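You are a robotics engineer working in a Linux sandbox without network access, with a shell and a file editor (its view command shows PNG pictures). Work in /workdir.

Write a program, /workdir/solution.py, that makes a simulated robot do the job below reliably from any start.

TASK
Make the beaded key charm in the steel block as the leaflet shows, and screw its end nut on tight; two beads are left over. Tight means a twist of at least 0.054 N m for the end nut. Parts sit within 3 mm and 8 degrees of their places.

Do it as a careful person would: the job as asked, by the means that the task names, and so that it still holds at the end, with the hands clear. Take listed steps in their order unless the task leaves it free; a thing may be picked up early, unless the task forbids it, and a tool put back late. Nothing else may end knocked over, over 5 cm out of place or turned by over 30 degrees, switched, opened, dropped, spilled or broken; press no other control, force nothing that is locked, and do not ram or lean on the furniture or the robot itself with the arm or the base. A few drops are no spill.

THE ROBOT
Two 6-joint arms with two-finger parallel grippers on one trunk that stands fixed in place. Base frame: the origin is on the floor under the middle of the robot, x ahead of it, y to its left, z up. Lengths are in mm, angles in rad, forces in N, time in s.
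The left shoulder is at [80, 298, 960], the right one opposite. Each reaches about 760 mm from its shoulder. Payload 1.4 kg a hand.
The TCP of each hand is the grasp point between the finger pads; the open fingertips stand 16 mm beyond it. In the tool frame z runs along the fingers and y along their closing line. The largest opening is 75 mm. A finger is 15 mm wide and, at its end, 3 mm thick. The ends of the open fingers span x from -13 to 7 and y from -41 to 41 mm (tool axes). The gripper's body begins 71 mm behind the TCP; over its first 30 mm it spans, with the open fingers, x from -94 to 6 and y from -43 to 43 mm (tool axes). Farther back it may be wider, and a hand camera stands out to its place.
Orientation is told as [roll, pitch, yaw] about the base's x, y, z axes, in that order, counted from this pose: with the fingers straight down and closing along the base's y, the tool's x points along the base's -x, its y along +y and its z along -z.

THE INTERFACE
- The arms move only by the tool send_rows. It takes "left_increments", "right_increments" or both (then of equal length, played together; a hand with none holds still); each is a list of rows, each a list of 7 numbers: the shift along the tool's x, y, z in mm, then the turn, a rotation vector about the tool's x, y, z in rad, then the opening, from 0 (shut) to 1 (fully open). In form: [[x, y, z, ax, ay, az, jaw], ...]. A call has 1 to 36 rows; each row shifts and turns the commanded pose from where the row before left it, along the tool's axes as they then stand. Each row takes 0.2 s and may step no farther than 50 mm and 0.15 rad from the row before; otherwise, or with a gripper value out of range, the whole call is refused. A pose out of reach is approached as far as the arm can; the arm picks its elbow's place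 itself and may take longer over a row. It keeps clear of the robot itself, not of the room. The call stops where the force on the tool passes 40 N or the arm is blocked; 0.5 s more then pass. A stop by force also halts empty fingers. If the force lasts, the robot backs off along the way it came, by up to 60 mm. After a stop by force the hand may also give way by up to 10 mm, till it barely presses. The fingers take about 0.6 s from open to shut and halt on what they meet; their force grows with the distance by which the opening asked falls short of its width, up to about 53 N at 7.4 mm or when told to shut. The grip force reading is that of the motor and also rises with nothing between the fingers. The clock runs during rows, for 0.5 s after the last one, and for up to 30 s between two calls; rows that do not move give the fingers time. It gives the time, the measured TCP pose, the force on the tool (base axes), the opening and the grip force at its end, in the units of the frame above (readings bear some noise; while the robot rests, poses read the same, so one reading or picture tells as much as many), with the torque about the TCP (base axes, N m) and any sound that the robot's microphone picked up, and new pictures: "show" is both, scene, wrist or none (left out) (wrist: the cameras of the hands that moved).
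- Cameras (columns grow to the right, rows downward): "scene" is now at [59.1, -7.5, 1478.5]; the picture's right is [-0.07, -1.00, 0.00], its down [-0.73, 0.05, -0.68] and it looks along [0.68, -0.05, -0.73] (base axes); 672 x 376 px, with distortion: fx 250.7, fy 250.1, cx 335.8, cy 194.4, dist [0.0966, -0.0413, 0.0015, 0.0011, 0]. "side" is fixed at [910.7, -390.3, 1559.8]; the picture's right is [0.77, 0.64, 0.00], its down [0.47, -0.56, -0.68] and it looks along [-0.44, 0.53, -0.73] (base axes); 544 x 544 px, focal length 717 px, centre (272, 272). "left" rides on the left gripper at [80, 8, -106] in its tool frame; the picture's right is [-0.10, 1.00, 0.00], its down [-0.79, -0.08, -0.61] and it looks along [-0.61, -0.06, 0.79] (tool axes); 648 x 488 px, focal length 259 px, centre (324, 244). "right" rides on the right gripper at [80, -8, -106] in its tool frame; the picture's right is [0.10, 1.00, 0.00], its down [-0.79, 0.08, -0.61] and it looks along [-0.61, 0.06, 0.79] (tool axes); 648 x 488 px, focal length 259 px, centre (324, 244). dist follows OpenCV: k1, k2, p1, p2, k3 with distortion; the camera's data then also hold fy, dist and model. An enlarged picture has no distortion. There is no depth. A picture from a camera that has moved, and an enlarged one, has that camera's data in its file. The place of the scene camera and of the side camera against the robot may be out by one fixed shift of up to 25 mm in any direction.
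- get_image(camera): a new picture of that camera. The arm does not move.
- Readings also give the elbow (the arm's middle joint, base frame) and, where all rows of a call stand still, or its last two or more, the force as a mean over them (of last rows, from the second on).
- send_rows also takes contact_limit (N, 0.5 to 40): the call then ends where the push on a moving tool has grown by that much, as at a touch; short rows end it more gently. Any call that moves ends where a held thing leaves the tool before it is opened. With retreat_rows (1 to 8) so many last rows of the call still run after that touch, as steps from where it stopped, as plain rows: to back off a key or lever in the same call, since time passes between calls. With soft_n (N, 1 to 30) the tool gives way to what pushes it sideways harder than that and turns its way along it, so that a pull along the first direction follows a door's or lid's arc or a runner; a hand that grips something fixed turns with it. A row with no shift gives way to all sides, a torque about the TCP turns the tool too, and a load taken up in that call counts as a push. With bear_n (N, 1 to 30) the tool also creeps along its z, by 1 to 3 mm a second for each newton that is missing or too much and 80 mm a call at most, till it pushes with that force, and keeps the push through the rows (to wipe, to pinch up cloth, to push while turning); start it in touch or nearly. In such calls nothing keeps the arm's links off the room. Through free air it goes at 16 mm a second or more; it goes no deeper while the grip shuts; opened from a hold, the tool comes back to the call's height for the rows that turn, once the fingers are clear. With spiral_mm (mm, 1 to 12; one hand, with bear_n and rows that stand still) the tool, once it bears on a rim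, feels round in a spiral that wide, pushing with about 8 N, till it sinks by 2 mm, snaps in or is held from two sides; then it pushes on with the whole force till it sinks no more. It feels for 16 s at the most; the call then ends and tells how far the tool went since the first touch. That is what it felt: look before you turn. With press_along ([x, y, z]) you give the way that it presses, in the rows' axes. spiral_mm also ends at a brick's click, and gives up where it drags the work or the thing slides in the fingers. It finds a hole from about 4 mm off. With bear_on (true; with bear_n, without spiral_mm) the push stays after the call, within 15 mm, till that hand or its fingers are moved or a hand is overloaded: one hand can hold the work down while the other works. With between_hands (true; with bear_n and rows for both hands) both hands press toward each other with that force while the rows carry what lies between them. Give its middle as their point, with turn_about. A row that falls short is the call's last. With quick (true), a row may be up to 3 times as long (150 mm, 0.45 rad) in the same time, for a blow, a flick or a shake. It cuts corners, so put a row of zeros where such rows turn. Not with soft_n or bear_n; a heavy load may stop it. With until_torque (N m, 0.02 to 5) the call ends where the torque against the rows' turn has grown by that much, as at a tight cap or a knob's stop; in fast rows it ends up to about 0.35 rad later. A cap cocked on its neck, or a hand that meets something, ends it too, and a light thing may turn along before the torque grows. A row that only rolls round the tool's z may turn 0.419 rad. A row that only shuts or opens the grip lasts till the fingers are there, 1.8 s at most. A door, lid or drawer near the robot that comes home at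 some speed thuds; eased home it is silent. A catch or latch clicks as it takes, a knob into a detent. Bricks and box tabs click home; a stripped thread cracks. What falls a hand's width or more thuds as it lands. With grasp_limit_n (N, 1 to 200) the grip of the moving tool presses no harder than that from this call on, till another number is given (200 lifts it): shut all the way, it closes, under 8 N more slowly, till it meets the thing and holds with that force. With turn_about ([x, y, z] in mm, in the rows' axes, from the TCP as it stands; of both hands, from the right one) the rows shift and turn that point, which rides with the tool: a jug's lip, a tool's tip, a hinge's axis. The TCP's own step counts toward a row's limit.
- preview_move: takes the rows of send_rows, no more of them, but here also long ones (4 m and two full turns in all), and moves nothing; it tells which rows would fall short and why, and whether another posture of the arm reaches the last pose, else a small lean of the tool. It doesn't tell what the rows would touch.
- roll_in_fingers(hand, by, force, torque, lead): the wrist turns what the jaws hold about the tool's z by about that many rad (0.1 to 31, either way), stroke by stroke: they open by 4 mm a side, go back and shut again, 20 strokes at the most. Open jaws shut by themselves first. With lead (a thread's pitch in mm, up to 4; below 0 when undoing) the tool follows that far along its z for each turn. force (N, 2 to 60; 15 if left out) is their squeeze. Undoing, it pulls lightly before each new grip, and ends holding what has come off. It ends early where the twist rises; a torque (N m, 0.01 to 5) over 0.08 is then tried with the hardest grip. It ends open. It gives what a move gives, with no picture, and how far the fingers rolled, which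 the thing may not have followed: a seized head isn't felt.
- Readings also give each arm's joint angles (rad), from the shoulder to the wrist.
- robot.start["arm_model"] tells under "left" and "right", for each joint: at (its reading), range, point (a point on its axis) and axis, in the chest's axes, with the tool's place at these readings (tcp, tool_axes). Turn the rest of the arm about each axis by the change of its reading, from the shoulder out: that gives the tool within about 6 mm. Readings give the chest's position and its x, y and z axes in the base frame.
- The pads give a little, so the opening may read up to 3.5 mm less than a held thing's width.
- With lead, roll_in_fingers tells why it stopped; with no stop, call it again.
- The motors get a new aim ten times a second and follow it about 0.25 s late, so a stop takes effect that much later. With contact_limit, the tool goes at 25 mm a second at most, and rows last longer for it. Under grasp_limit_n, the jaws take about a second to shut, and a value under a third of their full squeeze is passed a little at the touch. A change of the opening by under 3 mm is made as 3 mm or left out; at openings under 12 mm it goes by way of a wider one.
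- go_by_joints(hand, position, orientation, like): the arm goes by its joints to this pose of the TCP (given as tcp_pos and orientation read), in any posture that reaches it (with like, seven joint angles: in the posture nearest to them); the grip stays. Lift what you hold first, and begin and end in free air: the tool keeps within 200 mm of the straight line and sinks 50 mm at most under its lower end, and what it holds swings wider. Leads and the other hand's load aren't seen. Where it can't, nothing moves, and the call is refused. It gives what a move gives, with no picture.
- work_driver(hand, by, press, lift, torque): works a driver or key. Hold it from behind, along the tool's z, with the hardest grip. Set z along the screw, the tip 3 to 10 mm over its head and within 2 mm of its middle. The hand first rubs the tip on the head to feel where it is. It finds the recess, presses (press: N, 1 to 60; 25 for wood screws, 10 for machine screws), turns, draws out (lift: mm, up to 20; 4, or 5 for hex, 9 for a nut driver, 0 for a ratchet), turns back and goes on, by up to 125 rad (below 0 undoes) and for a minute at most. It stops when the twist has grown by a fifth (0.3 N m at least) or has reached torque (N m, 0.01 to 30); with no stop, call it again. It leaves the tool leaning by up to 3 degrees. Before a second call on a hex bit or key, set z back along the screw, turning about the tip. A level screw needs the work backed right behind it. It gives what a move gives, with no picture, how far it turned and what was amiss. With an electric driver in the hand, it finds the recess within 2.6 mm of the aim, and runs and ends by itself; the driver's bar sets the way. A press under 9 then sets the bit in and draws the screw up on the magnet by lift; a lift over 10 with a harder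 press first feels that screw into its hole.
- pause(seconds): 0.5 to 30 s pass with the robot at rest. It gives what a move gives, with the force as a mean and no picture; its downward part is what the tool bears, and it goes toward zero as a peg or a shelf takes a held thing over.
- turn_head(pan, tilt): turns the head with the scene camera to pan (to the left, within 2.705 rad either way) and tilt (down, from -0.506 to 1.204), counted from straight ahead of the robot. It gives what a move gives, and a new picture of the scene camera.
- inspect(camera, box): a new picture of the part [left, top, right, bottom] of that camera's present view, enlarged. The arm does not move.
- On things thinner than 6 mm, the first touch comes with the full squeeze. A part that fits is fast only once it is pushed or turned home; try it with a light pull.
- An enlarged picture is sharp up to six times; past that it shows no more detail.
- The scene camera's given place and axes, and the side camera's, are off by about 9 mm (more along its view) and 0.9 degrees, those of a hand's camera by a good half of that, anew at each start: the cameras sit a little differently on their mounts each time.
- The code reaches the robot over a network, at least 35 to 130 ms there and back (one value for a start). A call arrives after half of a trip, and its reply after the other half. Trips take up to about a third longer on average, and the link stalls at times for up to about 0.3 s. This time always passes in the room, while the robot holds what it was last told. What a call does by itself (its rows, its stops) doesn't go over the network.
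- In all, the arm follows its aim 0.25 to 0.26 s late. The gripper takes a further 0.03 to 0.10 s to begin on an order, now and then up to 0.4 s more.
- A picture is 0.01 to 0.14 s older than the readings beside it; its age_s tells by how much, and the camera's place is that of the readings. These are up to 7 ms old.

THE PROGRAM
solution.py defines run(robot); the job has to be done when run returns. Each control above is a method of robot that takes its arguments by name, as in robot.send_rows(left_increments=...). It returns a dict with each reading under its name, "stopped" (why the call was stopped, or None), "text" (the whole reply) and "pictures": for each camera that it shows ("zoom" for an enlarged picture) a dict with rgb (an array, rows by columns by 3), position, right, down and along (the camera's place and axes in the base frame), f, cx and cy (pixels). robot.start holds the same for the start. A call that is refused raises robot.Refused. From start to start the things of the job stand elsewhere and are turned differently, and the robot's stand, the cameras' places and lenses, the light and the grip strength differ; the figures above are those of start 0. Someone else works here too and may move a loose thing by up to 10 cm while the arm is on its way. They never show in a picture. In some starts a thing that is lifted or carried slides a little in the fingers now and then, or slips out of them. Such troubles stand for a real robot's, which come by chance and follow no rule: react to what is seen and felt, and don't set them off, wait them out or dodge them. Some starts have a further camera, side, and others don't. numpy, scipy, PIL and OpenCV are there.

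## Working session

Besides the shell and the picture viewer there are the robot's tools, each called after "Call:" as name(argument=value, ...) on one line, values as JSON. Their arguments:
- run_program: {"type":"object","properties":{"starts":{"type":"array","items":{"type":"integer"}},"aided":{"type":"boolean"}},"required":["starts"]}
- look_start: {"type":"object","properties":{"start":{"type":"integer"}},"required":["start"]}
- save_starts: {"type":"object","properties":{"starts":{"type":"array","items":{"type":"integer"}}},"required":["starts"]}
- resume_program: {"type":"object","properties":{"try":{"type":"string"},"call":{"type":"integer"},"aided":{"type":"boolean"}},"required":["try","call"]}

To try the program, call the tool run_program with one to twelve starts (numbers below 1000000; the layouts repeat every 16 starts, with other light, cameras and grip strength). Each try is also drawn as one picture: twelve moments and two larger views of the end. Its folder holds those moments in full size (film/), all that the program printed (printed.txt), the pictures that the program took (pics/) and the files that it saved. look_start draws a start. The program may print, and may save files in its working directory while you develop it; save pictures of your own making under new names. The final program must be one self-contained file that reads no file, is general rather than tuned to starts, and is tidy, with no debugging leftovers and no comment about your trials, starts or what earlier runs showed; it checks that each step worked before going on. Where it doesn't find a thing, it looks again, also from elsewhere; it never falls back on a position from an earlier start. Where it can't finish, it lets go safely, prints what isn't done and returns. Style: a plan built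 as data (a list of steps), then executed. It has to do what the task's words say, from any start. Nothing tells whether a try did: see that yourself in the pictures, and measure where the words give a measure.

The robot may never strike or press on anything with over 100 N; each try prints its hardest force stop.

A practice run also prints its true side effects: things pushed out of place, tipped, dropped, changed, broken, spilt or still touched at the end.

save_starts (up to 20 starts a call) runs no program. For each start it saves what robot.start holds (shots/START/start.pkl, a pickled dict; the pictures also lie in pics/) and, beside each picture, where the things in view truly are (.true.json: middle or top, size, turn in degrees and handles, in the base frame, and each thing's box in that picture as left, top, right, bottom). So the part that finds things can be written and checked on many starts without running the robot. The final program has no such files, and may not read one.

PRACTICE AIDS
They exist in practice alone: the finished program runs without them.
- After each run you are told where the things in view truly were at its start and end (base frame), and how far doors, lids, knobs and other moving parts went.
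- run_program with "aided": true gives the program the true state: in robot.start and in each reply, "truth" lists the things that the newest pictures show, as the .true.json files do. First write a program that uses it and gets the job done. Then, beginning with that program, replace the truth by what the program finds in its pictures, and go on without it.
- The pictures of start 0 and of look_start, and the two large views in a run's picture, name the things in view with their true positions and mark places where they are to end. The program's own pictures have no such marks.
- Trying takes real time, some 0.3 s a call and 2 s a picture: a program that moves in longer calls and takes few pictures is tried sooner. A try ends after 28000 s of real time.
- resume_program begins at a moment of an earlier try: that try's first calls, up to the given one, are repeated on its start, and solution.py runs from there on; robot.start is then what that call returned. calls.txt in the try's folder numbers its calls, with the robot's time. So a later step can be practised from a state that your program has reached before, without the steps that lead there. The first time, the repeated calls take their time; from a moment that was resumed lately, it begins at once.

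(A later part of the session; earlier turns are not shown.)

Call:
run_program(starts=[536,537,538,539,540,541,542,543,544,545,546,547])

```text
start 536: the program ran to its end; ended at 787 s after 474 calls; force stops 0; side effects: none; picture: runs/047_start536/film.png
truly, at the start (base frame, mm): charm bar middle [477.0, -72.0, 810.0], turned -90.0 degrees; brass spacer bead middle [488.0, 254.0, 751.0], turned 49.0 degrees; round birch bead middle [366.0, 232.0, 755.0], turned 92.0 degrees; teal faceted bead middle [385.0, -22.0, 748.0], turned -149.0 degrees; white disc bead middle [421.0, 209.0, 751.0], turned 111.0 degrees; round red bead middle [538.0, 294.0, 748.0], turned -39.0 degrees; walnut barrel bead middle [371.0, 316.0, 756.0], turned -16.0 degrees; brass spacer bead middle [434.0, -202.0, 745.0], turned 103.0 degrees; end nut middle [368.0, -112.0, 747.0], turned 45.0 degrees; bead board middle [429.0, 261.0, 743.0], turned -87.0 degrees; round blue bead middle [467.0, 211.0, 754.0], turned -87.0 degrees; yellow faceted bead middle [412.0, -114.0, 753.0], turned -90.0 degrees; bar board middle [442.0, -112.0, 748.0], turned -90.0 degrees; slotted steel block middle [462.0, 68.0, 754.0], turned -90.0 degrees
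truly, at the end (base frame, mm): charm bar middle [462.0, 68.0, 817.0], turned -92.0 degrees; brass spacer bead middle [462.0, 68.0, 867.0], turned 36.0 degrees; round birch bead middle [462.0, 68.0, 790.0], turned -28.0 degrees; teal faceted bead middle [461.0, 68.0, 807.0], turned 93.0 degrees; white disc bead middle [462.0, 68.0, 821.0], turned 119.0 degrees; round red bead middle [462.0, 68.0, 835.0], turned -133.0 degrees; walnut barrel bead middle [462.0, 68.0, 852.0], turned 167.0 degrees; brass spacer bead middle [462.0, 68.0, 776.0], turned 64.0 degrees; end nut middle [462.0, 68.0, 881.0], turned 105.0 degrees; bead board middle [429.0, 261.0, 743.0], turned -87.0 degrees; round blue bead middle [467.0, 211.0, 754.0], turned -87.0 degrees; yellow faceted bead middle [411.0, -115.0, 753.0], turned -90.0 degrees; bar board middle [441.0, -113.0, 748.0], turned -90.0 degrees
thread the teal faceted bead: the fingers missed the teal faceted bead
The charm is made and its nut is tight.

start 537: the program ran to its end; ended at 757 s after 508 calls; force stops 0; side effects: none; picture: runs/047_start537/film.png
truly, at the start (base frame, mm): charm bar middle [527.0, -122.0, 810.0], turned -90.0 degrees; brass spacer bead middle [528.0, 198.0, 751.0], turned -90.0 degrees; round birch bead middle [386.0, 240.0, 749.0], turned -91.0 degrees; teal faceted bead middle [460.0, -118.0, 754.0], turned 86.0 degrees; white disc bead middle [429.0, 156.0, 751.0], turned 85.0 degrees; round red bead middle [569.0, 287.0, 748.0], turned 103.0 degrees; walnut barrel bead middle [475.0, 272.0, 756.0], turned 73.0 degrees; brass spacer bead middle [423.0, -247.0, 745.0], turned 90.0 degrees; end nut middle [571.0, -86.0, 747.0], turned 98.0 degrees; bead board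 middle [492.0, 198.0, 743.0], turned -90.0 degrees; round blue bead middle [528.0, 146.0, 754.0], turned -90.0 degrees; slotted steel block middle [512.0, 18.0, 754.0], turned -90.0 degrees; yellow faceted bead middle [462.0, -164.0, 753.0], turned -90.0 degrees; bar board middle [492.0, -162.0, 748.0], turned -90.0 degrees
truly, at the end (base frame, mm): charm bar middle [512.0, 18.0, 817.0], turned -92.0 degrees; brass spacer bead middle [512.0, 18.0, 776.0], turned -59.0 degrees; round birch bead middle [511.0, 18.0, 790.0], turned 164.0 degrees; teal faceted bead middle [512.0, 17.0, 807.0], turned 35.0 degrees; white disc bead middle [512.0, 18.0, 821.0], turned 131.0 degrees; round red bead middle [512.0, 17.0, 835.0], turned 38.0 degrees; walnut barrel bead middle [512.0, 18.0, 852.0], turned 75.0 degrees; brass spacer bead middle [512.0, 18.0, 867.0], turned 75.0 degrees; end nut middle [512.0, 18.0, 881.0], turned 126.0 degrees; yellow faceted bead middle [461.0, -164.0, 753.0], turned -90.0 degrees; bead board middle [492.0, 198.0, 743.0], turned -90.0 degrees
The charm is made and its nut is tight.

start 538: the program ran to its end; ended at 719 s after 462 calls; force stops 0; side effects: none; picture: runs/047_start538/film.png
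truly, at the start (base frame, mm): charm bar middle [477.0, -122.0, 810.0], turned -90.0 degrees; brass spacer bead middle [465.0, 222.0, 751.0], turned 165.0 degrees; round birch bead middle [327.0, 177.0, 749.0], turned -29.0 degrees; teal faceted bead middle [406.0, -65.0, 750.0], turned -179.0 degrees; white disc bead middle [399.0, 139.0, 751.0], turned 177.0 degrees; round red bead middle [526.0, 315.0, 748.0], turned -20.0 degrees; walnut barrel bead middle [424.0, 236.0, 756.0], turned 87.0 degrees; brass spacer bead middle [395.0, -248.0, 745.0], turned 149.0 degrees; end nut middle [504.0, -77.0, 747.0], turned -87.0 degrees; bead board middle [452.0, 207.0, 743.0], turned -87.0 degrees; round blue bead middle [491.0, 157.0, 754.0], turned -87.0 degrees; yellow faceted bead middle [412.0, -164.0, 753.0], turned -90.0 degrees; bar board middle [442.0, -162.0, 748.0], turned -90.0 degrees; slotted steel block middle [462.0, 18.0, 754.0], turned -90.0 degrees
truly, at the end (base frame, mm): charm bar middle [462.0, 18.0, 817.0], turned -92.0 degrees; brass spacer bead middle [462.0, 18.0, 776.0], turned -171.0 degrees; round birch bead middle [461.0, 18.0, 790.0], turned -153.0 degrees; teal faceted bead middle [461.0, 18.0, 807.0], turned -144.0 degrees; white disc bead middle [462.0, 18.0, 821.0], turned -147.0 degrees; round red bead middle [462.0, 18.0, 835.0], turned -94.0 degrees; walnut barrel bead middle [462.0, 17.0, 852.0], turned 114.0 degrees; brass spacer bead middle [462.0, 18.0, 867.0], turned 115.0 degrees; end nut middle [462.0, 18.0, 881.0], turned -107.0 degrees; bead board middle [452.0, 207.0, 743.0], turned -87.0 degrees; yellow faceted bead middle [412.0, -164.0, 753.0], turned -90.0 degrees; bar board middle [442.0, -162.0, 748.0], turned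 -90.0 degrees; round blue bead middle [491.0, 157.0, 754.0], turned -87.0 degrees
The charm is made and its nut is tight.

start 539: the program ran to its end; ended at 772 s after 479 calls; force stops 0; side effects: none; picture: runs/047_start539/film.png
truly, at the start (base frame, mm): charm bar middle [577.0, -22.0, 810.0], turned -90.0 degrees; brass spacer bead middle [531.0, 315.0, 751.0], turned 45.0 degrees; round birch bead middle [463.0, 341.0, 755.0], turned -171.0 degrees; teal faceted bead middle [505.0, 24.0, 750.0], turned -150.0 degrees; white disc bead middle [506.0, 221.0, 750.0], turned 136.0 degrees; round red bead middle [549.0, 408.0, 748.0], turned -2.0 degrees; walnut barrel bead middle [464.0, 385.0, 750.0], turned -43.0 degrees; brass spacer bead middle [491.0, -100.0, 751.0], turned -64.0 degrees; end nut middle [527.0, -110.0, 753.0], turned 161.0 degrees; yellow faceted bead middle [512.0, -64.0, 753.0], turned -90.0 degrees
truly, at the end (base frame, mm): charm bar middle [562.0, 118.0, 817.0], turned -89.0 degrees; brass spacer bead middle [563.0, 118.0, 776.0], turned -101.0 degrees; round birch bead middle [562.0, 118.0, 790.0], turned 130.0 degrees; teal faceted bead middle [562.0, 118.0, 807.0], turned 172.0 degrees; white disc bead middle [562.0, 118.0, 821.0], turned 161.0 degrees; round red bead middle [562.0, 118.0, 835.0], turned -56.0 degrees; walnut barrel bead middle [562.0, 118.0, 852.0], turned 174.0 degrees; brass spacer bead middle [562.0, 118.0, 867.0], turned -73.0 degrees; end nut middle [562.0, 118.0, 881.0], turned 157.0 degrees; bead board middle [525.0, 302.0, 743.0], turned -87.0 degrees
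The charm is made and its nut is tight.

start 540: the program ran to its end; ended at 703 s after 474 calls; force stops 0; side effects: none; picture: runs/047_start540/film.png
truly, at the start (base frame, mm): charm bar middle [527.0, -72.0, 810.0], turned -90.0 degrees; brass spacer bead middle [543.0, 230.0, 751.0], turned -128.0 degrees; round birch bead middle [469.0, 240.0, 755.0], turned -81.0 degrees; teal faceted bead middle [409.0, -96.0, 750.0], turned -84.0 degrees; white disc bead middle [487.0, 167.0, 749.0], turned -48.0 degrees; round red bead middle [585.0, 300.0, 748.0], turned 165.0 degrees; walnut barrel bead middle [487.0, 336.0, 750.0], turned 161.0 degrees; brass spacer bead middle [417.0, -173.0, 748.0], turned 93.0 degrees; end nut middle [572.0, -196.0, 747.0], turned -70.0 degrees; yellow faceted bead middle [462.0, -114.0, 753.0], turned -90.0 degrees; bar board middle [492.0, -112.0, 748.0], turned -90.0 degrees; slotted steel block middle [512.0, 68.0, 754.0], turned -90.0 degrees; bead board middle [492.0, 248.0, 743.0], turned -90.0 degrees; round blue bead middle [528.0, 196.0, 754.0], turned -90.0 degrees
truly, at the end (base frame, mm): charm bar middle [512.0, 68.0, 817.0], turned -92.0 degrees; brass spacer bead middle [511.0, 68.0, 776.0], turned -111.0 degrees; round birch bead middle [512.0, 68.0, 790.0], turned -156.0 degrees; teal faceted bead middle [511.0, 68.0, 807.0], turned 84.0 degrees; white disc bead middle [512.0, 68.0, 821.0], turned -29.0 degrees; round red bead middle [512.0, 68.0, 835.0], turned 70.0 degrees; walnut barrel bead middle [512.0, 68.0, 852.0], turned -38.0 degrees; brass spacer bead middle [511.0, 68.0, 867.0], turned 59.0 degrees; end nut middle [512.0, 68.0, 881.0], turned 35.0 degrees; bead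 board middle [492.0, 248.0, 743.0], turned -90.0 degrees; yellow faceted bead middle [460.0, -114.0, 753.0], turned -90.0 degrees; round blue bead middle [528.0, 196.0, 754.0], turned -90.0 degrees
The charm is made and its nut is tight.

start 541: the program ran to its end; ended at 699 s after 470 calls; force stops 0; side effects: none; picture: runs/047_start541/film.png
truly, at the start (base frame, mm): charm bar middle [477.0, -22.0, 810.0], turned -90.0 degrees; brass spacer bead middle [520.0, 330.0, 751.0], turned -72.0 degrees; round birch bead middle [459.0, 312.0, 755.0], turned -112.0 degrees; teal faceted bead middle [387.0, 9.0, 754.0], turned -91.0 degrees; white disc bead middle [440.0, 221.0, 750.0], turned -152.0 degrees; round red bead middle [534.0, 416.0, 748.0], turned 45.0 degrees; walnut barrel bead middle [405.0, 396.0, 748.0], turned 174.0 degrees; brass spacer bead middle [396.0, -151.0, 745.0], turned 172.0 degrees; end nut middle [514.0, -142.0, 747.0], turned 154.0 degrees; bead board middle [457.0, 301.0, 743.0], turned -92.0 degrees; round blue bead middle [492.0, 248.0, 754.0], turned -92.0 degrees; slotted steel block middle [462.0, 118.0, 754.0], turned -90.0 degrees; yellow faceted bead middle [412.0, -64.0, 753.0], turned -90.0 degrees; bar board middle [442.0, -62.0, 748.0], turned -90.0 degrees; leaflet middle [686.0, 97.0, 873.0], turned -79.0 degrees
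truly, at the end (base frame, mm): charm bar middle [462.0, 118.0, 817.0], turned -92.0 degrees; brass spacer bead middle [463.0, 118.0, 867.0], turned -61.0 degrees; round birch bead middle [462.0, 118.0, 790.0], turned -174.0 degrees; teal faceted bead middle [462.0, 118.0, 807.0], turned -61.0 degrees; white disc bead middle [462.0, 117.0, 821.0], turned -119.0 degrees; round red bead middle [462.0, 118.0, 835.0], turned -24.0 degrees; walnut barrel bead middle [463.0, 118.0, 852.0], turned 1.0 degrees; brass spacer bead middle [462.0, 118.0, 776.0], turned 134.0 degrees; end nut middle [462.0, 118.0, 881.0], turned -99.0 degrees; bead board middle [457.0, 301.0, 743.0], turned -92.0 degrees; round blue bead middle [492.0, 248.0, 754.0], turned -92.0 degrees; yellow faceted bead middle [411.0, -65.0, 753.0], turned -90.0 degrees; bar board middle [441.0, -63.0, 748.0], turned -90.0 degrees
The charm is made and its nut is tight.

start 542: the program ran to its end; ended at 1872 s after 1429 calls; force stops 0; side effects: none; picture: runs/047_start542/film.png
truly, at the start (base frame, mm): charm bar middle [593.0, -121.0, 810.0], turned -95.0 degrees; brass spacer bead middle [559.0, 206.0, 751.0], turned -89.0 degrees; round birch bead middle [469.0, 183.0, 755.0], turned 18.0 degrees; teal faceted bead middle [505.0, -60.0, 750.0], turned 162.0 degrees; white disc bead middle [515.0, 155.0, 751.0], turned 68.0 degrees; round red bead middle [569.0, 313.0, 748.0], turned -110.0 degrees; walnut barrel bead middle [492.0, 257.0, 756.0], turned -89.0 degrees; brass spacer bead middle [521.0, -207.0, 751.0], turned -95.0 degrees; end nut middle [559.0, -233.0, 753.0], turned 160.0 degrees; bead board middle [523.0, 205.0, 743.0], turned -89.0 degrees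; round blue bead middle [560.0, 154.0, 754.0], turned -89.0 degrees; slotted steel block middle [562.0, 18.0, 754.0], turned -90.0 degrees; yellow faceted bead middle [525.0, -158.0, 753.0], turned -95.0 degrees
truly, at the end (base frame, mm): charm bar middle [562.0, 18.0, 817.0], turned -90.0 degrees; brass spacer bead middle [562.0, 18.0, 867.0], turned 5.0 degrees; round birch bead middle [562.0, 18.0, 790.0], turned -43.0 degrees; teal faceted bead middle [562.0, 18.0, 807.0], turned -92.0 degrees; white disc bead middle [562.0, 18.0, 821.0], turned -31.0 degrees; round red bead middle [562.0, 18.0, 835.0], turned 7.0 degrees; walnut barrel bead middle [562.0, 18.0, 852.0], turned -66.0 degrees; brass spacer bead middle [562.0, 18.0, 776.0], turned -125.0 degrees; end nut middle [427.0, -318.0, 747.0], turned 179.0 degrees; bead board middle [523.0, 205.0, 743.0], turned -89.0 degrees
thread the brass spacer bead: the hands do not agree on the place for the brass spacer bead
thread the brass spacer bead: the hands do not agree on the place for the brass spacer bead
thread the round birch bead: the round birch bead does not go in its place
thread the round birch bead: the round birch bead does not go in its place
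thread the round birch bead: the fingers missed the round birch bead
thread the white disc bead: the white disc bead could not be taken as it lay
thread the white disc bead: the white disc bead does not go in its place
thread the white disc bead: the white disc bead does not go in its place
thread the white disc bead: the white disc bead does not go in its place
thread the round red bead: the round red bead lies wrongly in the fingers
thread the round red bead: the round red bead lies wrongly in the fingers
thread the round red bead: the round red bead does not go in its place
thread the round red bead: the hands do not agree on the place for the round red bead
thread the walnut barrel bead: the walnut barrel bead does not go in its place
thread the walnut barrel bead: the walnut barrel bead does not go in its place
thread the brass spacer bead: the brass spacer bead does not go in its place
start the end nut: the hands do not agree on the place for the end nut
start the end nut: the hands do not agree on the place for the end nut
start the end nut: the hands do not agree on the place for the end nut
start the end nut: the hands do not agree on the place for the end nut
start the end nut: the hands do not agree on the place for the end nut
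start the end nut: the hands do not agree on the place for the end nut
start the end nut: the hands do not agree on the place for the end nut
start the end nut: the hands do not agree on the place for the end nut
start the end nut: the hands do not agree on the place for the end nut
start the end nut: the hands do not agree on the place for the end nut
start the end nut: the hands do not agree on the place for the end nut
start the end nut: the hands do not agree on the place for the end nut
Not done: start the end nut; screw the end nut tight; take the hands away

start 543: the program ran to its end; ended at 789 s after 545 calls; force stops 0; side effects: none; picture: runs/047_start543/film.png
truly, at the start (base frame, mm): charm bar middle [505.0, -169.0, 810.0], turned -92.0 degrees; brass spacer bead middle [452.0, 143.0, 751.0], turned 166.0 degrees; round birch bead middle [409.0, 130.0, 755.0], turned 74.0 degrees; teal faceted bead middle [366.0, -172.0, 748.0], turned 11.0 degrees; white disc bead middle [432.0, 81.0, 751.0], turned 135.0 degrees; round red bead middle [548.0, 245.0, 748.0], turned -33.0 degrees; walnut barrel bead middle [412.0, 200.0, 756.0], turned -90.0 degrees; brass spacer bead middle [436.0, -258.0, 751.0], turned -92.0 degrees; end nut middle [374.0, -280.0, 747.0], turned 166.0 degrees; yellow faceted bead middle [438.0, -208.0, 753.0], turned -92.0 degrees; bar board middle [468.0, -207.0, 748.0], turned -92.0 degrees; bead board middle [442.0, 148.0, 743.0], turned -90.0 degrees
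truly, at the end (base frame, mm): charm bar middle [462.0, -32.0, 817.0], turned -90.0 degrees; brass spacer bead middle [462.0, -32.0, 776.0], turned 65.0 degrees; round birch bead middle [462.0, -33.0, 790.0], turned 18.0 degrees; teal faceted bead middle [461.0, -32.0, 807.0], turned -23.0 degrees; white disc bead middle [461.0, -32.0, 821.0], turned -160.0 degrees; round red bead middle [461.0, -32.0, 835.0], turned -76.0 degrees; walnut barrel bead middle [461.0, -32.0, 852.0], turned -39.0 degrees; brass spacer bead middle [461.0, -32.0, 867.0], turned 143.0 degrees; end nut middle [462.0, -32.0, 881.0], turned 176.0 degrees; yellow faceted bead middle [437.0, -209.0, 753.0], turned -93.0 degrees; bar board middle [468.0, -208.0, 748.0], turned -93.0 degrees; bead board middle [442.0, 148.0, 743.0], turned -90.0 degrees
thread the brass spacer bead: the brass spacer bead has slipped from the fingers
The charm is made and its nut is tight.

start 544: the program ran to its end; ended at 713 s after 475 calls; force stops 0; side effects: none; picture: runs/047_start544/film.png
truly, at the start (base frame, mm): charm bar middle [527.0, -72.0, 810.0], turned -90.0 degrees; brass spacer bead middle [572.0, 245.0, 745.0], turned -70.0 degrees; round birch bead middle [424.0, 258.0, 755.0], turned -161.0 degrees; teal faceted bead middle [459.0, -79.0, 754.0], turned 12.0 degrees; white disc bead middle [484.0, 171.0, 751.0], turned 65.0 degrees; round red bead middle [590.0, 339.0, 748.0], turned 45.0 degrees; walnut barrel bead middle [449.0, 294.0, 756.0], turned -85.0 degrees; brass spacer bead middle [504.0, -184.0, 751.0], turned -23.0 degrees; end nut middle [527.0, -29.0, 747.0], turned 108.0 degrees; bead board middle [484.0, 245.0, 743.0], turned -85.0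 degrees; round blue bead middle [524.0, 196.0, 754.0], turned -85.0 degrees; slotted steel block middle [512.0, 68.0, 754.0], turned -90.0 degrees; yellow faceted bead middle [462.0, -114.0, 753.0], turned -90.0 degrees; bar board middle [492.0, -112.0, 748.0], turned -90.0 degrees
truly, at the end (base frame, mm): charm bar middle [512.0, 68.0, 817.0], turned -92.0 degrees; brass spacer bead middle [512.0, 68.0, 867.0], turned -109.0 degrees; round birch bead middle [512.0, 68.0, 790.0], turned 111.0 degrees; teal faceted bead middle [512.0, 68.0, 807.0], turned -23.0 degrees; white disc bead middle [513.0, 68.0, 821.0], turned 81.0 degrees; round red bead middle [512.0, 68.0, 835.0], turned -17.0 degrees; walnut barrel bead middle [512.0, 68.0, 852.0], turned -69.0 degrees; brass spacer bead middle [512.0, 67.0, 776.0], turned -68.0 degrees; end nut middle [512.0, 68.0, 881.0], turned 80.0 degrees; bead board middle [484.0, 245.0, 743.0], turned -85.0 degrees; yellow faceted bead middle [461.0, -114.0, 753.0], turned -90.0 degrees; round blue bead middle [524.0, 196.0, 754.0], turned -85.0 degrees
The charm is made and its nut is tight.

start 545: the program ran to its end; ended at 766 s after 513 calls; force stops 0; side effects: none; picture: runs/047_start545/film.png
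truly, at the start (base frame, mm): charm bar middle [581.0, -176.0, 810.0], turned -95.0 degrees; brass spacer bead middle [605.0, 148.0, 751.0], turned -98.0 degrees; round birch bead middle [556.0, 187.0, 755.0], turned 19.0 degrees; teal faceted bead middle [517.0, -158.0, 754.0], turned -95.0 degrees; white disc bead middle [506.0, 135.0, 750.0], turned -143.0 degrees; round red bead middle [616.0, 203.0, 754.0], turned -13.0 degrees; walnut barrel bead middle [468.0, 233.0, 750.0], turned -50.0 degrees; brass spacer bead middle [508.0, -262.0, 751.0], turned -95.0 degrees; end nut middle [552.0, -281.0, 753.0], turned 150.0 degrees; yellow faceted bead middle [512.0, -212.0, 753.0], turned -95.0 degrees; bar board middle [542.0, -213.0, 748.0], turned -95.0 degrees
truly, at the end (base frame, mm): charm bar middle [562.0, -32.0, 817.0], turned -92.0 degrees; brass spacer bead middle [562.0, -32.0, 867.0], turned 34.0 degrees; round birch bead middle [562.0, -32.0, 790.0], turned -44.0 degrees; teal faceted bead middle [562.0, -33.0, 807.0], turned -125.0 degrees; white disc bead middle [562.0, -32.0, 821.0], turned -79.0 degrees; round red bead middle [562.0, -32.0, 835.0], turned -79.0 degrees; walnut barrel bead middle [562.0, -32.0, 852.0], turned -51.0 degrees; brass spacer bead middle [562.0, -32.0, 776.0], turned -116.0 degrees; end nut middle [562.0, -32.0, 881.0], turned -81.0 degrees; yellow faceted bead middle [511.0, -213.0, 753.0], turned -94.0 degrees
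start the end nut: the end nut is not where it was seen
The charm is made and its nut is tight.

start 546: the program ran to its end; ended at 816 s after 539 calls; force stops 0; side effects: none; picture: runs/047_start546/film.png
truly, at the start (base frame, mm): charm bar middle [574.0, -121.0, 810.0], turned -93.0 degrees; brass spacer bead middle [564.0, 202.0, 751.0], turned 44.0 degrees; round birch bead middle [468.0, 222.0, 755.0], turned -80.0 degrees; teal faceted bead middle [460.0, -133.0, 750.0], turned 18.0 degrees; white disc bead middle [507.0, 171.0, 751.0], turned -135.0 degrees; round red bead middle [596.0, 263.0, 748.0], turned 94.0 degrees; walnut barrel bead middle [472.0, 251.0, 756.0], turned -81.0 degrees; brass spacer bead middle [489.0, -238.0, 748.0], turned -36.0 degrees; end nut middle [547.0, -260.0, 747.0], turned -8.0 degrees; bead board middle [509.0, 204.0, 743.0], turned -81.0 degrees; yellow faceted bead middle [507.0, -160.0, 753.0], turned -93.0 degrees
truly, at the end (base frame, mm): charm bar middle [562.0, 18.0, 817.0], turned -91.0 degrees; brass spacer bead middle [562.0, 18.0, 776.0], turned 47.0 degrees; round birch bead middle [562.0, 18.0, 790.0], turned 145.0 degrees; teal faceted bead middle [562.0, 18.0, 807.0], turned -84.0 degrees; white disc bead middle [562.0, 18.0, 821.0], turned -104.0 degrees; round red bead middle [563.0, 18.0, 835.0], turned 45.0 degrees; walnut barrel bead middle [563.0, 18.0, 852.0], turned -82.0 degrees; brass spacer bead middle [563.0, 18.0, 867.0], turned 7.0 degrees; end nut middle [562.0, 18.0, 881.0], turned 128.0 degrees; bead board middle [509.0, 204.0, 743.0], turned -81.0 degrees
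The charm is made and its nut is tight.

start 547: the program ran to its end; ended at 762 s after 496 calls; force stops 0; side effects: none; picture: runs/047_start547/film.png
truly, at the start (base frame, mm): charm bar middle [477.0, -172.0, 810.0], turned -90.0 degrees; brass spacer bead middle [467.0, 157.0, 751.0], turned -163.0 degrees; round birch bead middle [362.0, 172.0, 749.0], turned 108.0 degrees; teal faceted bead middle [361.0, -179.0, 748.0], turned 47.0 degrees; white disc bead middle [400.0, 66.0, 749.0], turned -178.0 degrees; round red bead middle [529.0, 234.0, 748.0], turned -146.0 degrees; walnut barrel bead middle [393.0, 246.0, 748.0], turned -178.0 degrees; brass spacer bead middle [378.0, -258.0, 751.0], turned 113.0 degrees; end nut middle [472.0, -311.0, 747.0], turned -70.0 degrees; yellow faceted bead middle [412.0, -214.0, 753.0], turned -90.0 degrees; bar board middle [442.0, -212.0, 748.0], turned -90.0 degrees; bead board middle [442.0, 148.0, 743.0], turned -90.0 degrees
truly, at the end (base frame, mm): charm bar middle [462.0, -32.0, 817.0], turned -92.0 degrees; brass spacer bead middle [462.0, -32.0, 867.0], turned 176.0 degrees; round birch bead middle [461.0, -32.0, 790.0], turned 33.0 degrees; teal faceted bead middle [462.0, -32.0, 807.0], turned 112.0 degrees; white disc bead middle [461.0, -32.0, 821.0], turned -168.0 degrees; round red bead middle [462.0, -32.0, 835.0], turned 129.0 degrees; walnut barrel bead middle [462.0, -32.0, 852.0], turned -9.0 degrees; brass spacer bead middle [462.0, -32.0, 776.0], turned 91.0 degrees; end nut middle [462.0, -32.0, 881.0], turned -138.0 degrees; yellow faceted bead middle [411.0, -215.0, 753.0], turned -90.0 degrees; bar board middle [441.0, -213.0, 748.0], turned -90.0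 degrees; bead board middle [442.0, 148.0, 743.0], turned -90.0 degrees
The charm is made and its nut is tight.
```

View /workdir/runs/047_start542/film.png

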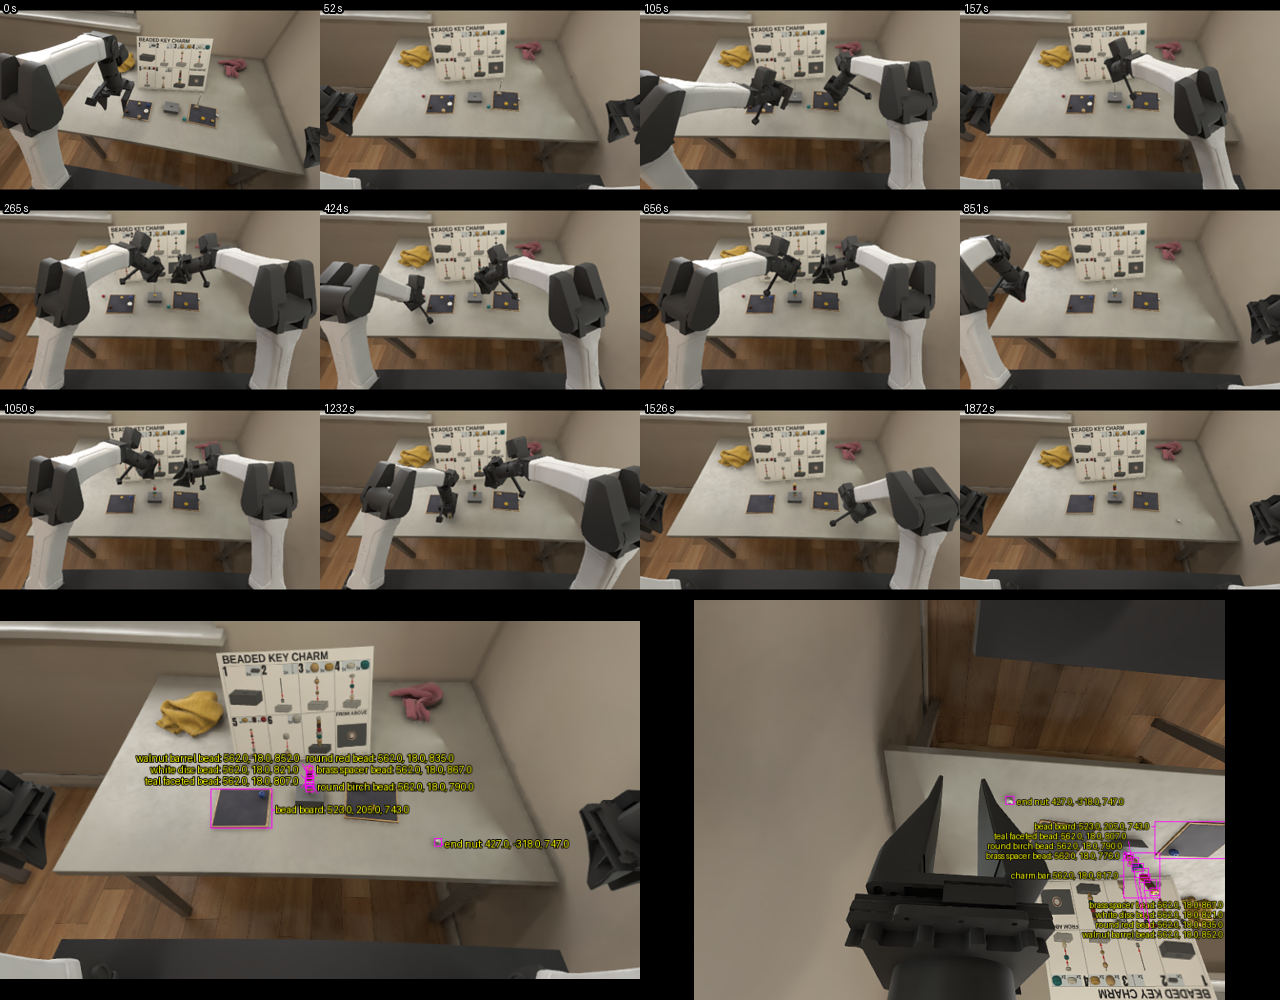

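```bash
cd /workdir
cat src/50_calibration.py; ls runs/047_start542 | head; ls runs/047_start542/pics | wc -l
```

```text
# ---------------------------------------------------------------------------------- measuring the robot

FINGER_OUTLINE = np.array([(-32.1, 38.3, -19.7), (-17.9, 38, -0.3), (-5.7, 38.3, 16), (6.1, 38.3, 16),
                           (6.1, 40.2, 15.9), (8.2, 44.8, -15), (10.2, 52.6, -36)])
OPEN_FINGERS = Shape([], [Edges.along((FINGER_OUTLINE * [1, s, 1])[::s], unit(EYE[0] - UP), 1.0, True)
                          for s in (1, -1)])
HEAD_SPREAD = np.array([15, 15, 22, 0.016, 0.016, 0.016])
LANDMARK_SPREAD = np.array([40, 40, 0.1])


def find_eye(pictures, given):
    """The camera's pose on the tool, from the open fingers, which stay dark in all of its pictures."""
    view = View.of({**pictures[0], 'rgb': np.max([p['rgb'] for p in pictures], 0)}, given)
    depths = Pose(np.arange(-16, 17, 4)[:, None] * unit(given.p))
    scores, poses = search(view.patch(np.zeros(3), (170, 100), 1.8), OPEN_FINGERS, depths, 16)
    start = poses[scores.argmax()]
    x, (found,) = fit([(view, OPEN_FINGERS)], lambda x: [start.nudged(x)],
                      (4, 4, 4, 0.003, 0.001, 0.003), (4, 3, 2, 1.5))
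    if found.support(start.nudged(x)) < 0.4 * found.length:
        raise Trouble('the fingers are not made out in the pictures')
    return start.nudged(x).inverse() @ given


def beyond_fingers(picture, pose):
    """A whole picture of a hand's camera, without the part where the hand itself is."""
    view = View.of(picture, pose)
    view.free[205:, 120:550] = 0
    return view


def fit_landmarks(view, landmarks, reaches, start=Pose(np.zeros(3))):
    """Matches all landmarks in one picture; start is the motion that takes them to where it shows them."""
    def poses(x):
        moved = start @ view.pose.nudged(x[:6]) @ view.pose.inverse()
        return [moved @ slid(pose, x[6 + 3 * k:9 + 3 * k]) for k, (_, pose) in enumerate(landmarks)]

    spread = np.r_[10, 10, 10, 0.03, 0.03, 0.03, np.tile([1.0, 1.0, 0.005], len(landmarks))]
    x, matches = fit([(view, shape) for shape, _ in landmarks], poses, spread, reaches)
    return matches, np.array([m.support(pose) for m, pose in zip(matches, poses(x))])


def register(view, landmarks):
    """Matches the landmarks in a hand's picture whose pose is only roughly known."""
    block = landmarks[0][1]
    together = Shape([pose.place(shape.solids[0]) - block.p for shape, pose in landmarks], step=9.0, dark=True)
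    pitch, yaw, roll, ahead = grid(rad([-7, 0, 7]), rad([-7, 0, 7]), rad(np.arange(-9, 10, 3)), (-25, 0, 25))
    cameras = view.pose @ Pose(ahead[:, None] * UP, turn(np.stack([pitch, yaw, roll], 1)))
    coarse = view.patch(view.pose.at([0, -150, 300]), (760, 300), 0.45, view.pose.R)
    scores, poses = search(coarse, together, cameras @ view.pose.inverse() @ Pose(block.p), 30)
    tries = [fit_landmarks(view, landmarks, (7, 5, 3, 2, 1.5), poses[k] @ Pose(-block.p))
             for k in np.argsort(-scores)[:5]]
    return max(tries, key=lambda t: t[1].sum())


@dataclass
class Sighting:
    """The landmarks as one picture shows them: from the head (side None), or from an arm at the joint angles q."""
    side: str
    q: np.ndarray
    given: Pose
    matches: list


def adjust(sightings, landmarks, arms):
    """The landmarks, the head camera's error and the arms' calibrations that agree best with all sightings."""
    sides = list(arms)
    sizes = np.cumsum([6, 3 * len(landmarks)] + [len(Calibration.SPREAD)] * len(sides))[:-1]

    def unpack(x):
        head, steps, *errors = np.split(x, sizes)
        placed = [(shape, slid(pose, step)) for (shape, pose), step in zip(landmarks, steps.reshape(-1, 3))]
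        return placed, head, {side: Calibration(side, arms[side].eye, e) for side, e in zip(sides, errors)}

    def misses(x):
        placed, head, fitted = unpack(x)
        found = []
        for s in sightings:
            back = (fitted[s.side].camera(s.q) if s.side else s.given.nudged(head)).inverse()
            found.append(np.concatenate([m.misses(m.lens.pose @ back @ pose)
                                         for m, (_, pose) in zip(s.matches, placed)]))
        return found

    weights = [np.concatenate([m.weight for m in s.matches]) / 50 for s in sightings]
    spread = np.concatenate([HEAD_SPREAD, np.tile(LANDMARK_SPREAD, len(landmarks))] + [Calibration.SPREAD] * len(sides))
    x = np.zeros(len(spread))
    for noise in (20, 6, 2, 1, 1):
        x = solve(lambda x: np.concatenate(misses(x)), np.concatenate(weights), x, spread, noise, rounds=1)
    return *unpack(x), np.array([(w * (np.abs(m) < 1.5)).sum() for m, w in zip(misses(x), weights)])
calls.txt
film
film.png
pics
printed.txt
solution.py
1096
```

```bash
cd /workdir && cat tools/mk.sh tools/lg.sh; sed -n 120,200p dev/wrap.py; tools/mk.sh 5; cat src/10_geometry.py
```

```text
#!/bin/bash
# [DROPS="dict(cha=2,end=1)"] mk.sh [stop step index|None] [checkpoint path] [script file defining script(job)]
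cd /workdir; { cat src/*.py dev/wrap.py; echo "_STOP=${1:-None}"; echo "_DROPS=${DROPS:-dict()}"; if [ -n "$2" ]; then echo "_RESUME='/workdir/$2'"; else echo "_RESUME=None"; fi; if [ -n "$3" ]; then cat $3; echo "_SCRIPT='script'"; else echo "_SCRIPT=None"; fi; } > solution.py; python -c "exec(open('/workdir/solution.py').read())"
#!/bin/bash
# lg.sh dir from to [width]
awk -v a=$2 -v b=$3 '$1>=a && $1<=b' /workdir/runs/$1/log.txt | tr -s ' ' | sed 's/\[ /[/g; s/ \]/]/g; s/\. / /g; s/\.\]/]/g; s/<carry_out//; s/ F \[.*Mz/ Mz/' | cut -c1-${4:-150}
_carry, _run = carry_out, run
def carry_out(job, step):
    _S['step'] = step; _log('STEP', step.name, 'cpu %.0f' % (_tm.process_time() - _S['cpu'])); _checkpoint(job, step.name)
    if _STOP is not None and step is PLAN[_STOP]: raise SystemExit
    return _carry(job, step)
def run(robot):
    _S['robot'] = robot = _Robot(robot)
    try:
        if _RESUME is None: return _run(robot)
        k, _S['calls'], job = _U(open(_RESUME, 'rb')).load()
        if _SCRIPT: return globals()[_SCRIPT](job)
        job.robot = robot; print('left', [s.name for s in execute(job, PLAN[k:])])
    except SystemExit: pass
    except Exception:
        _log(_tb.format_exc()); _bi.print('CRASH', _tb.format_exc()[-600:])
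    finally: _log('END cpu %.0f' % (_tm.process_time() - _S['cpu']))
_after(Job, 'find_slide', lambda out, job, arm: _log('  slide', out, _truth(BAR.name, arm.load.at(48.5 * UP))))
"""Makes the beaded key charm: bar into the block, seven beads onto it, end nut screwed tight.

The head camera finds the things. Each arm's true geometry is then measured against the block and
the boards. Every part is measured again from close by before it is taken, and once more in the
fingers, by both hand cameras, before it is put in its place. Lengths are in mm.
"""
from contextlib import suppress
from dataclasses import dataclass, field
from functools import cached_property, lru_cache

import cv2
import numpy as np
from numpy.lib.stride_tricks import sliding_window_view
from scipy.optimize import linear_sum_assignment
from scipy.spatial.distance import cdist
from scipy.spatial.transform import Rotation

# ---------------------------------------------------------------------------------- geometry

EYE = np.eye(3)
UP = EYE[2]
DOWNWARD = np.diag([-1.0, 1.0, -1.0])
TABLE = 740.0
rad = np.radians


class Trouble(Exception):
    """A step did not work; it may work when it is tried afresh."""


class Setback(Trouble):
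    """The step before has come undone."""


def norm(v):
    return np.linalg.norm(v, axis=-1)


def unit(v):
    return v / np.maximum(norm(v), 1e-9)[..., None]


def dot(a, b):
    return (a * b).sum(-1)


def rotate(R, v):
    return np.einsum('...ij,...j->...i', R, v)


def about(axis, angle):
    """Turns about the x (0), y (1) or z (2) axis, by one angle or by an array of them."""
    R = np.zeros(np.shape(angle) + (3, 3))
    i, j = (axis + 1) % 3, (axis + 2) % 3
    R[..., axis, axis] = 1
    R[..., i, i] = R[..., j, j] = np.cos(angle)
    R[..., j, i] = np.sin(angle)
    R[..., i, j] = -R[..., j, i]
    return R


def turn(vector):
    return Rotation.from_rotvec(vector).as_matrix()


def turn_of(R):
    return Rotation.from_matrix(R).as_rotvec()


def swing(a, b):
    """The shortest turn that takes the direction a to the direction b."""
    axis = np.cross(a, b)
    return turn(unit(axis) * np.arctan2(norm(axis), dot(a, b))[..., None])


def degrees_between(a, b):
    return np.degrees(np.arccos(np.clip(dot(unit(a), unit(b)), -1, 1)))


def heading(v):
    return np.arctan2(v[..., 1], v[..., 0])


def hand(yaw, lean, roll=0.0):
    """Tool axes for fingers that lean out of the vertical toward the heading yaw (all in rad)."""
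    return about(2, yaw) @ about(1, -np.asarray(lean)) @ about(0, roll) @ DOWNWARD


def grid(*ranges):
    """All combinations of the ranges, as one flat array for each."""
    return [g.ravel() for g in np.meshgrid(*ranges, indexing='ij')]


class Pose:
    """A rigid frame, or an array of them: place p and axes R."""

    def __init__(self, p, R=EYE):
        p, R = np.asarray(p, float), np.asarray(R, float)
        count = np.broadcast_shapes(p.shape[:-1], R.shape[:-2])
        self.p, self.R = np.broadcast_to(p, count + (3,)), np.broadcast_to(R, count + (3, 3))

    def __matmul__(self, other):
        return Pose(self.p + rotate(self.R, other.p), self.R @ other.R)

    def __getitem__(self, index):
        return Pose(self.p[index], self.R[index])

    def __len__(self):
        return len(self.p)

    @property
    def z(self):
        return self.R[..., 2]

    def inverse(self):
        back = np.swapaxes(self.R, -1, -2)
        return Pose(-rotate(back, self.p), back)

    def at(self, point):
        return self.p + rotate(self.R, np.asarray(point, float))

    def place(self, points):
        return self.p[..., None, :] + points @ np.swapaxes(self.R, -1, -2)

    def local(self, points):
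        return (points - self.p) @ self.R

    def moved(self, shift):
        return Pose(self.p + shift, self.R)

    def turned(self, R, centre):
        return Pose(centre + rotate(R, self.p - centre), R @ self.R)

    def nudged(self, step):
        """Shifted by step[:3] and turned by step[3:], both in the frame's own axes."""
        return self @ Pose(step[:3], turn(step[3:]))

    def toward(self, other, share):
        return Pose(self.p + share * (other.p - self.p), self.R @ turn(share * turn_of(self.R.T @ other.R)))


# ---------------------------------------------------------------------------------- the arms

SIDES = {'left': 1, 'right': -1}
SHOULDER, UPPER_ARM, FOREARM, WRIST = 20.0, 264.0, np.array([245.0, 0, 60]), 74.0
FLANGE_TO_TCP = np.array([-44.0, 0, -166.3])
JOINT_LOW = np.array([-2.0, -1.536, -1.536, -3.107, -1.536, -2.059])
JOINT_HIGH = np.array([2.0, 2.059, 1.3, -0.035, 1.536, 2.059])
FULL_OPENING = 75.0


def arm_base(side):
    return np.array([60.0, 300.0 * SIDES[side], 960.0])


def arm_chain(side, q):
    """Shoulder, elbow, both wrist joints and the tool's pose at the joint angles q."""
    R = about(2, q[..., 0])
    points = [arm_base(side) + SHOULDER * R[..., 0]]
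    for joint, link in ((1, UPPER_ARM * UP), (2, FOREARM), (3, -WRIST * UP)):
        R = R @ about(1, q[..., joint])
        points.append(points[-1] + R @ link)
    R = R @ about(0, q[..., 4]) @ about(2, q[..., 5])
    return points, Pose(points[-1] + R @ FLANGE_TO_TCP, R @ DOWNWARD)


def tool_at(side, q):
    return arm_chain(side, q)[1]


def joints_for(side, tool):
    """Joint angles, elbow up, that put the tool at a pose; nan where it is out of reach."""
    wrist = tool.at(FLANGE_TO_TCP) - arm_base(side)
    yaw = heading(wrist)
    M = about(2, -yaw) @ tool.R @ DOWNWARD
    pitch = np.arctan2(M[..., 0, 2], M[..., 2, 2])
    out = norm(wrist[..., :2]) - SHOULDER + WRIST * np.sin(pitch)
    rise = wrist[..., 2] + WRIST * np.cos(pitch)
    forearm = norm(FOREARM)
    cosine = (out ** 2 + rise ** 2 - UPPER_ARM ** 2 - forearm ** 2) / (2 * UPPER_ARM * forearm)
    bend = np.arccos(np.where(np.abs(cosine) <= 1, cosine, np.nan))
    shoulder = np.arctan2(out, rise) - np.arctan2(forearm * np.sin(bend), UPPER_ARM + forearm * np.cos(bend))
    elbow = bend - np.arctan2(FOREARM[0], FOREARM[2])
    return np.stack([yaw, shoulder, elbow, pitch - shoulder - elbow, np.arcsin(np.clip(-M[..., 1, 2], -1, 1)),
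                     np.arctan2(M[..., 1, 0], M[..., 1, 1])], -1)


def joint_room(q, stretched=-0.95):
    """How far, in rad, the tightest joint is from its limit, or the elbow from the angle that counts as stretched."""
    low = np.where(np.arange(6) == 2, stretched, JOINT_LOW)
    return np.nan_to_num(np.minimum(q - low, JOINT_HIGH - q).min(-1), nan=-1.0)


@dataclass
class Calibration:
    """How an arm truly stands against what its readings tell, and where its camera (eye) sits on the tool."""
    side: str
    eye: Pose
    errors: np.ndarray = field(default_factory=lambda: np.zeros(17))
    SPREAD = np.r_[rad([1, 1, 1, 3, 3, 3]), 10, 10, 10, rad([0.6, 0.6]), 2.5, 2.5, 2.5, rad([0.5, 0.5, 0.5])]

    def __post_init__(self):
        self.offsets, shift, tilt, slip, twist = np.split(self.errors, [6, 9, 11, 14])
        self.base = Pose(shift).turned(turn([*tilt, 0]), arm_base(self.side))
        self.twist = Pose(slip, turn(twist))

    def tool(self, q):
        return self.base @ tool_at(self.side, q + self.offsets) @ self.twist

    def joints(self, tool):
        return joints_for(self.side, self.base.inverse() @ tool @ self.twist.inverse()) - self.offsets

    def camera(self, q):
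        return self.tool(q) @ self.eye
```

Call:
run_program(starts=[542], aided=true)

```text
start 542: the program ran to its end; ended at 200 s after 141 calls; force stops 0; side effects: none; picture: runs/048_start542/film.png
truly, at the start (base frame, mm): charm bar middle [593.0, -121.0, 810.0], turned -95.0 degrees; brass spacer bead middle [559.0, 206.0, 751.0], turned -89.0 degrees; round birch bead middle [469.0, 183.0, 755.0], turned 18.0 degrees; teal faceted bead middle [505.0, -60.0, 750.0], turned 162.0 degrees; white disc bead middle [515.0, 155.0, 751.0], turned 68.0 degrees; round red bead middle [569.0, 313.0, 748.0], turned -110.0 degrees; walnut barrel bead middle [492.0, 257.0, 756.0], turned -89.0 degrees; brass spacer bead middle [521.0, -207.0, 751.0], turned -95.0 degrees; end nut middle [559.0, -233.0, 753.0], turned 160.0 degrees; bead board middle [523.0, 205.0, 743.0], turned -89.0 degrees; round blue bead middle [560.0, 154.0, 754.0], turned -89.0 degrees; slotted steel block middle [562.0, 18.0, 754.0], turned -90.0 degrees; yellow faceted bead middle [525.0, -158.0, 753.0], turned -95.0 degrees
truly, at the end (base frame, mm): charm bar middle [562.0, 18.0, 817.0], turned -90.0 degrees; brass spacer bead middle [559.0, 206.0, 751.0], turned -89.0 degrees; round birch bead middle [562.0, 18.0, 790.0], turned -38.0 degrees; teal faceted bead middle [505.0, -60.0, 750.0], turned 162.0 degrees; white disc bead middle [515.0, 155.0, 751.0], turned 68.0 degrees; round red bead middle [569.0, 313.0, 748.0], turned -110.0 degrees; walnut barrel bead middle [492.0, 257.0, 756.0], turned -89.0 degrees; brass spacer bead middle [562.0, 18.0, 776.0], turned -133.0 degrees; end nut middle [559.0, -233.0, 753.0], turned 159.0 degrees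; slotted steel block middle [562.0, 18.0, 754.0], turned -90.0 degrees; round blue bead middle [560.0, 154.0, 754.0], turned -89.0 degrees; bead board middle [523.0, 205.0, 743.0], turned -89.0 degrees; yellow faceted bead middle [525.0, -158.0, 753.0], turned -95.0 degrees; bar board middle [555.0, -159.0, 748.0], turned -95.0 degrees; leaflet middle [805.0, 53.0, 873.0], turned -82.0 degrees
```

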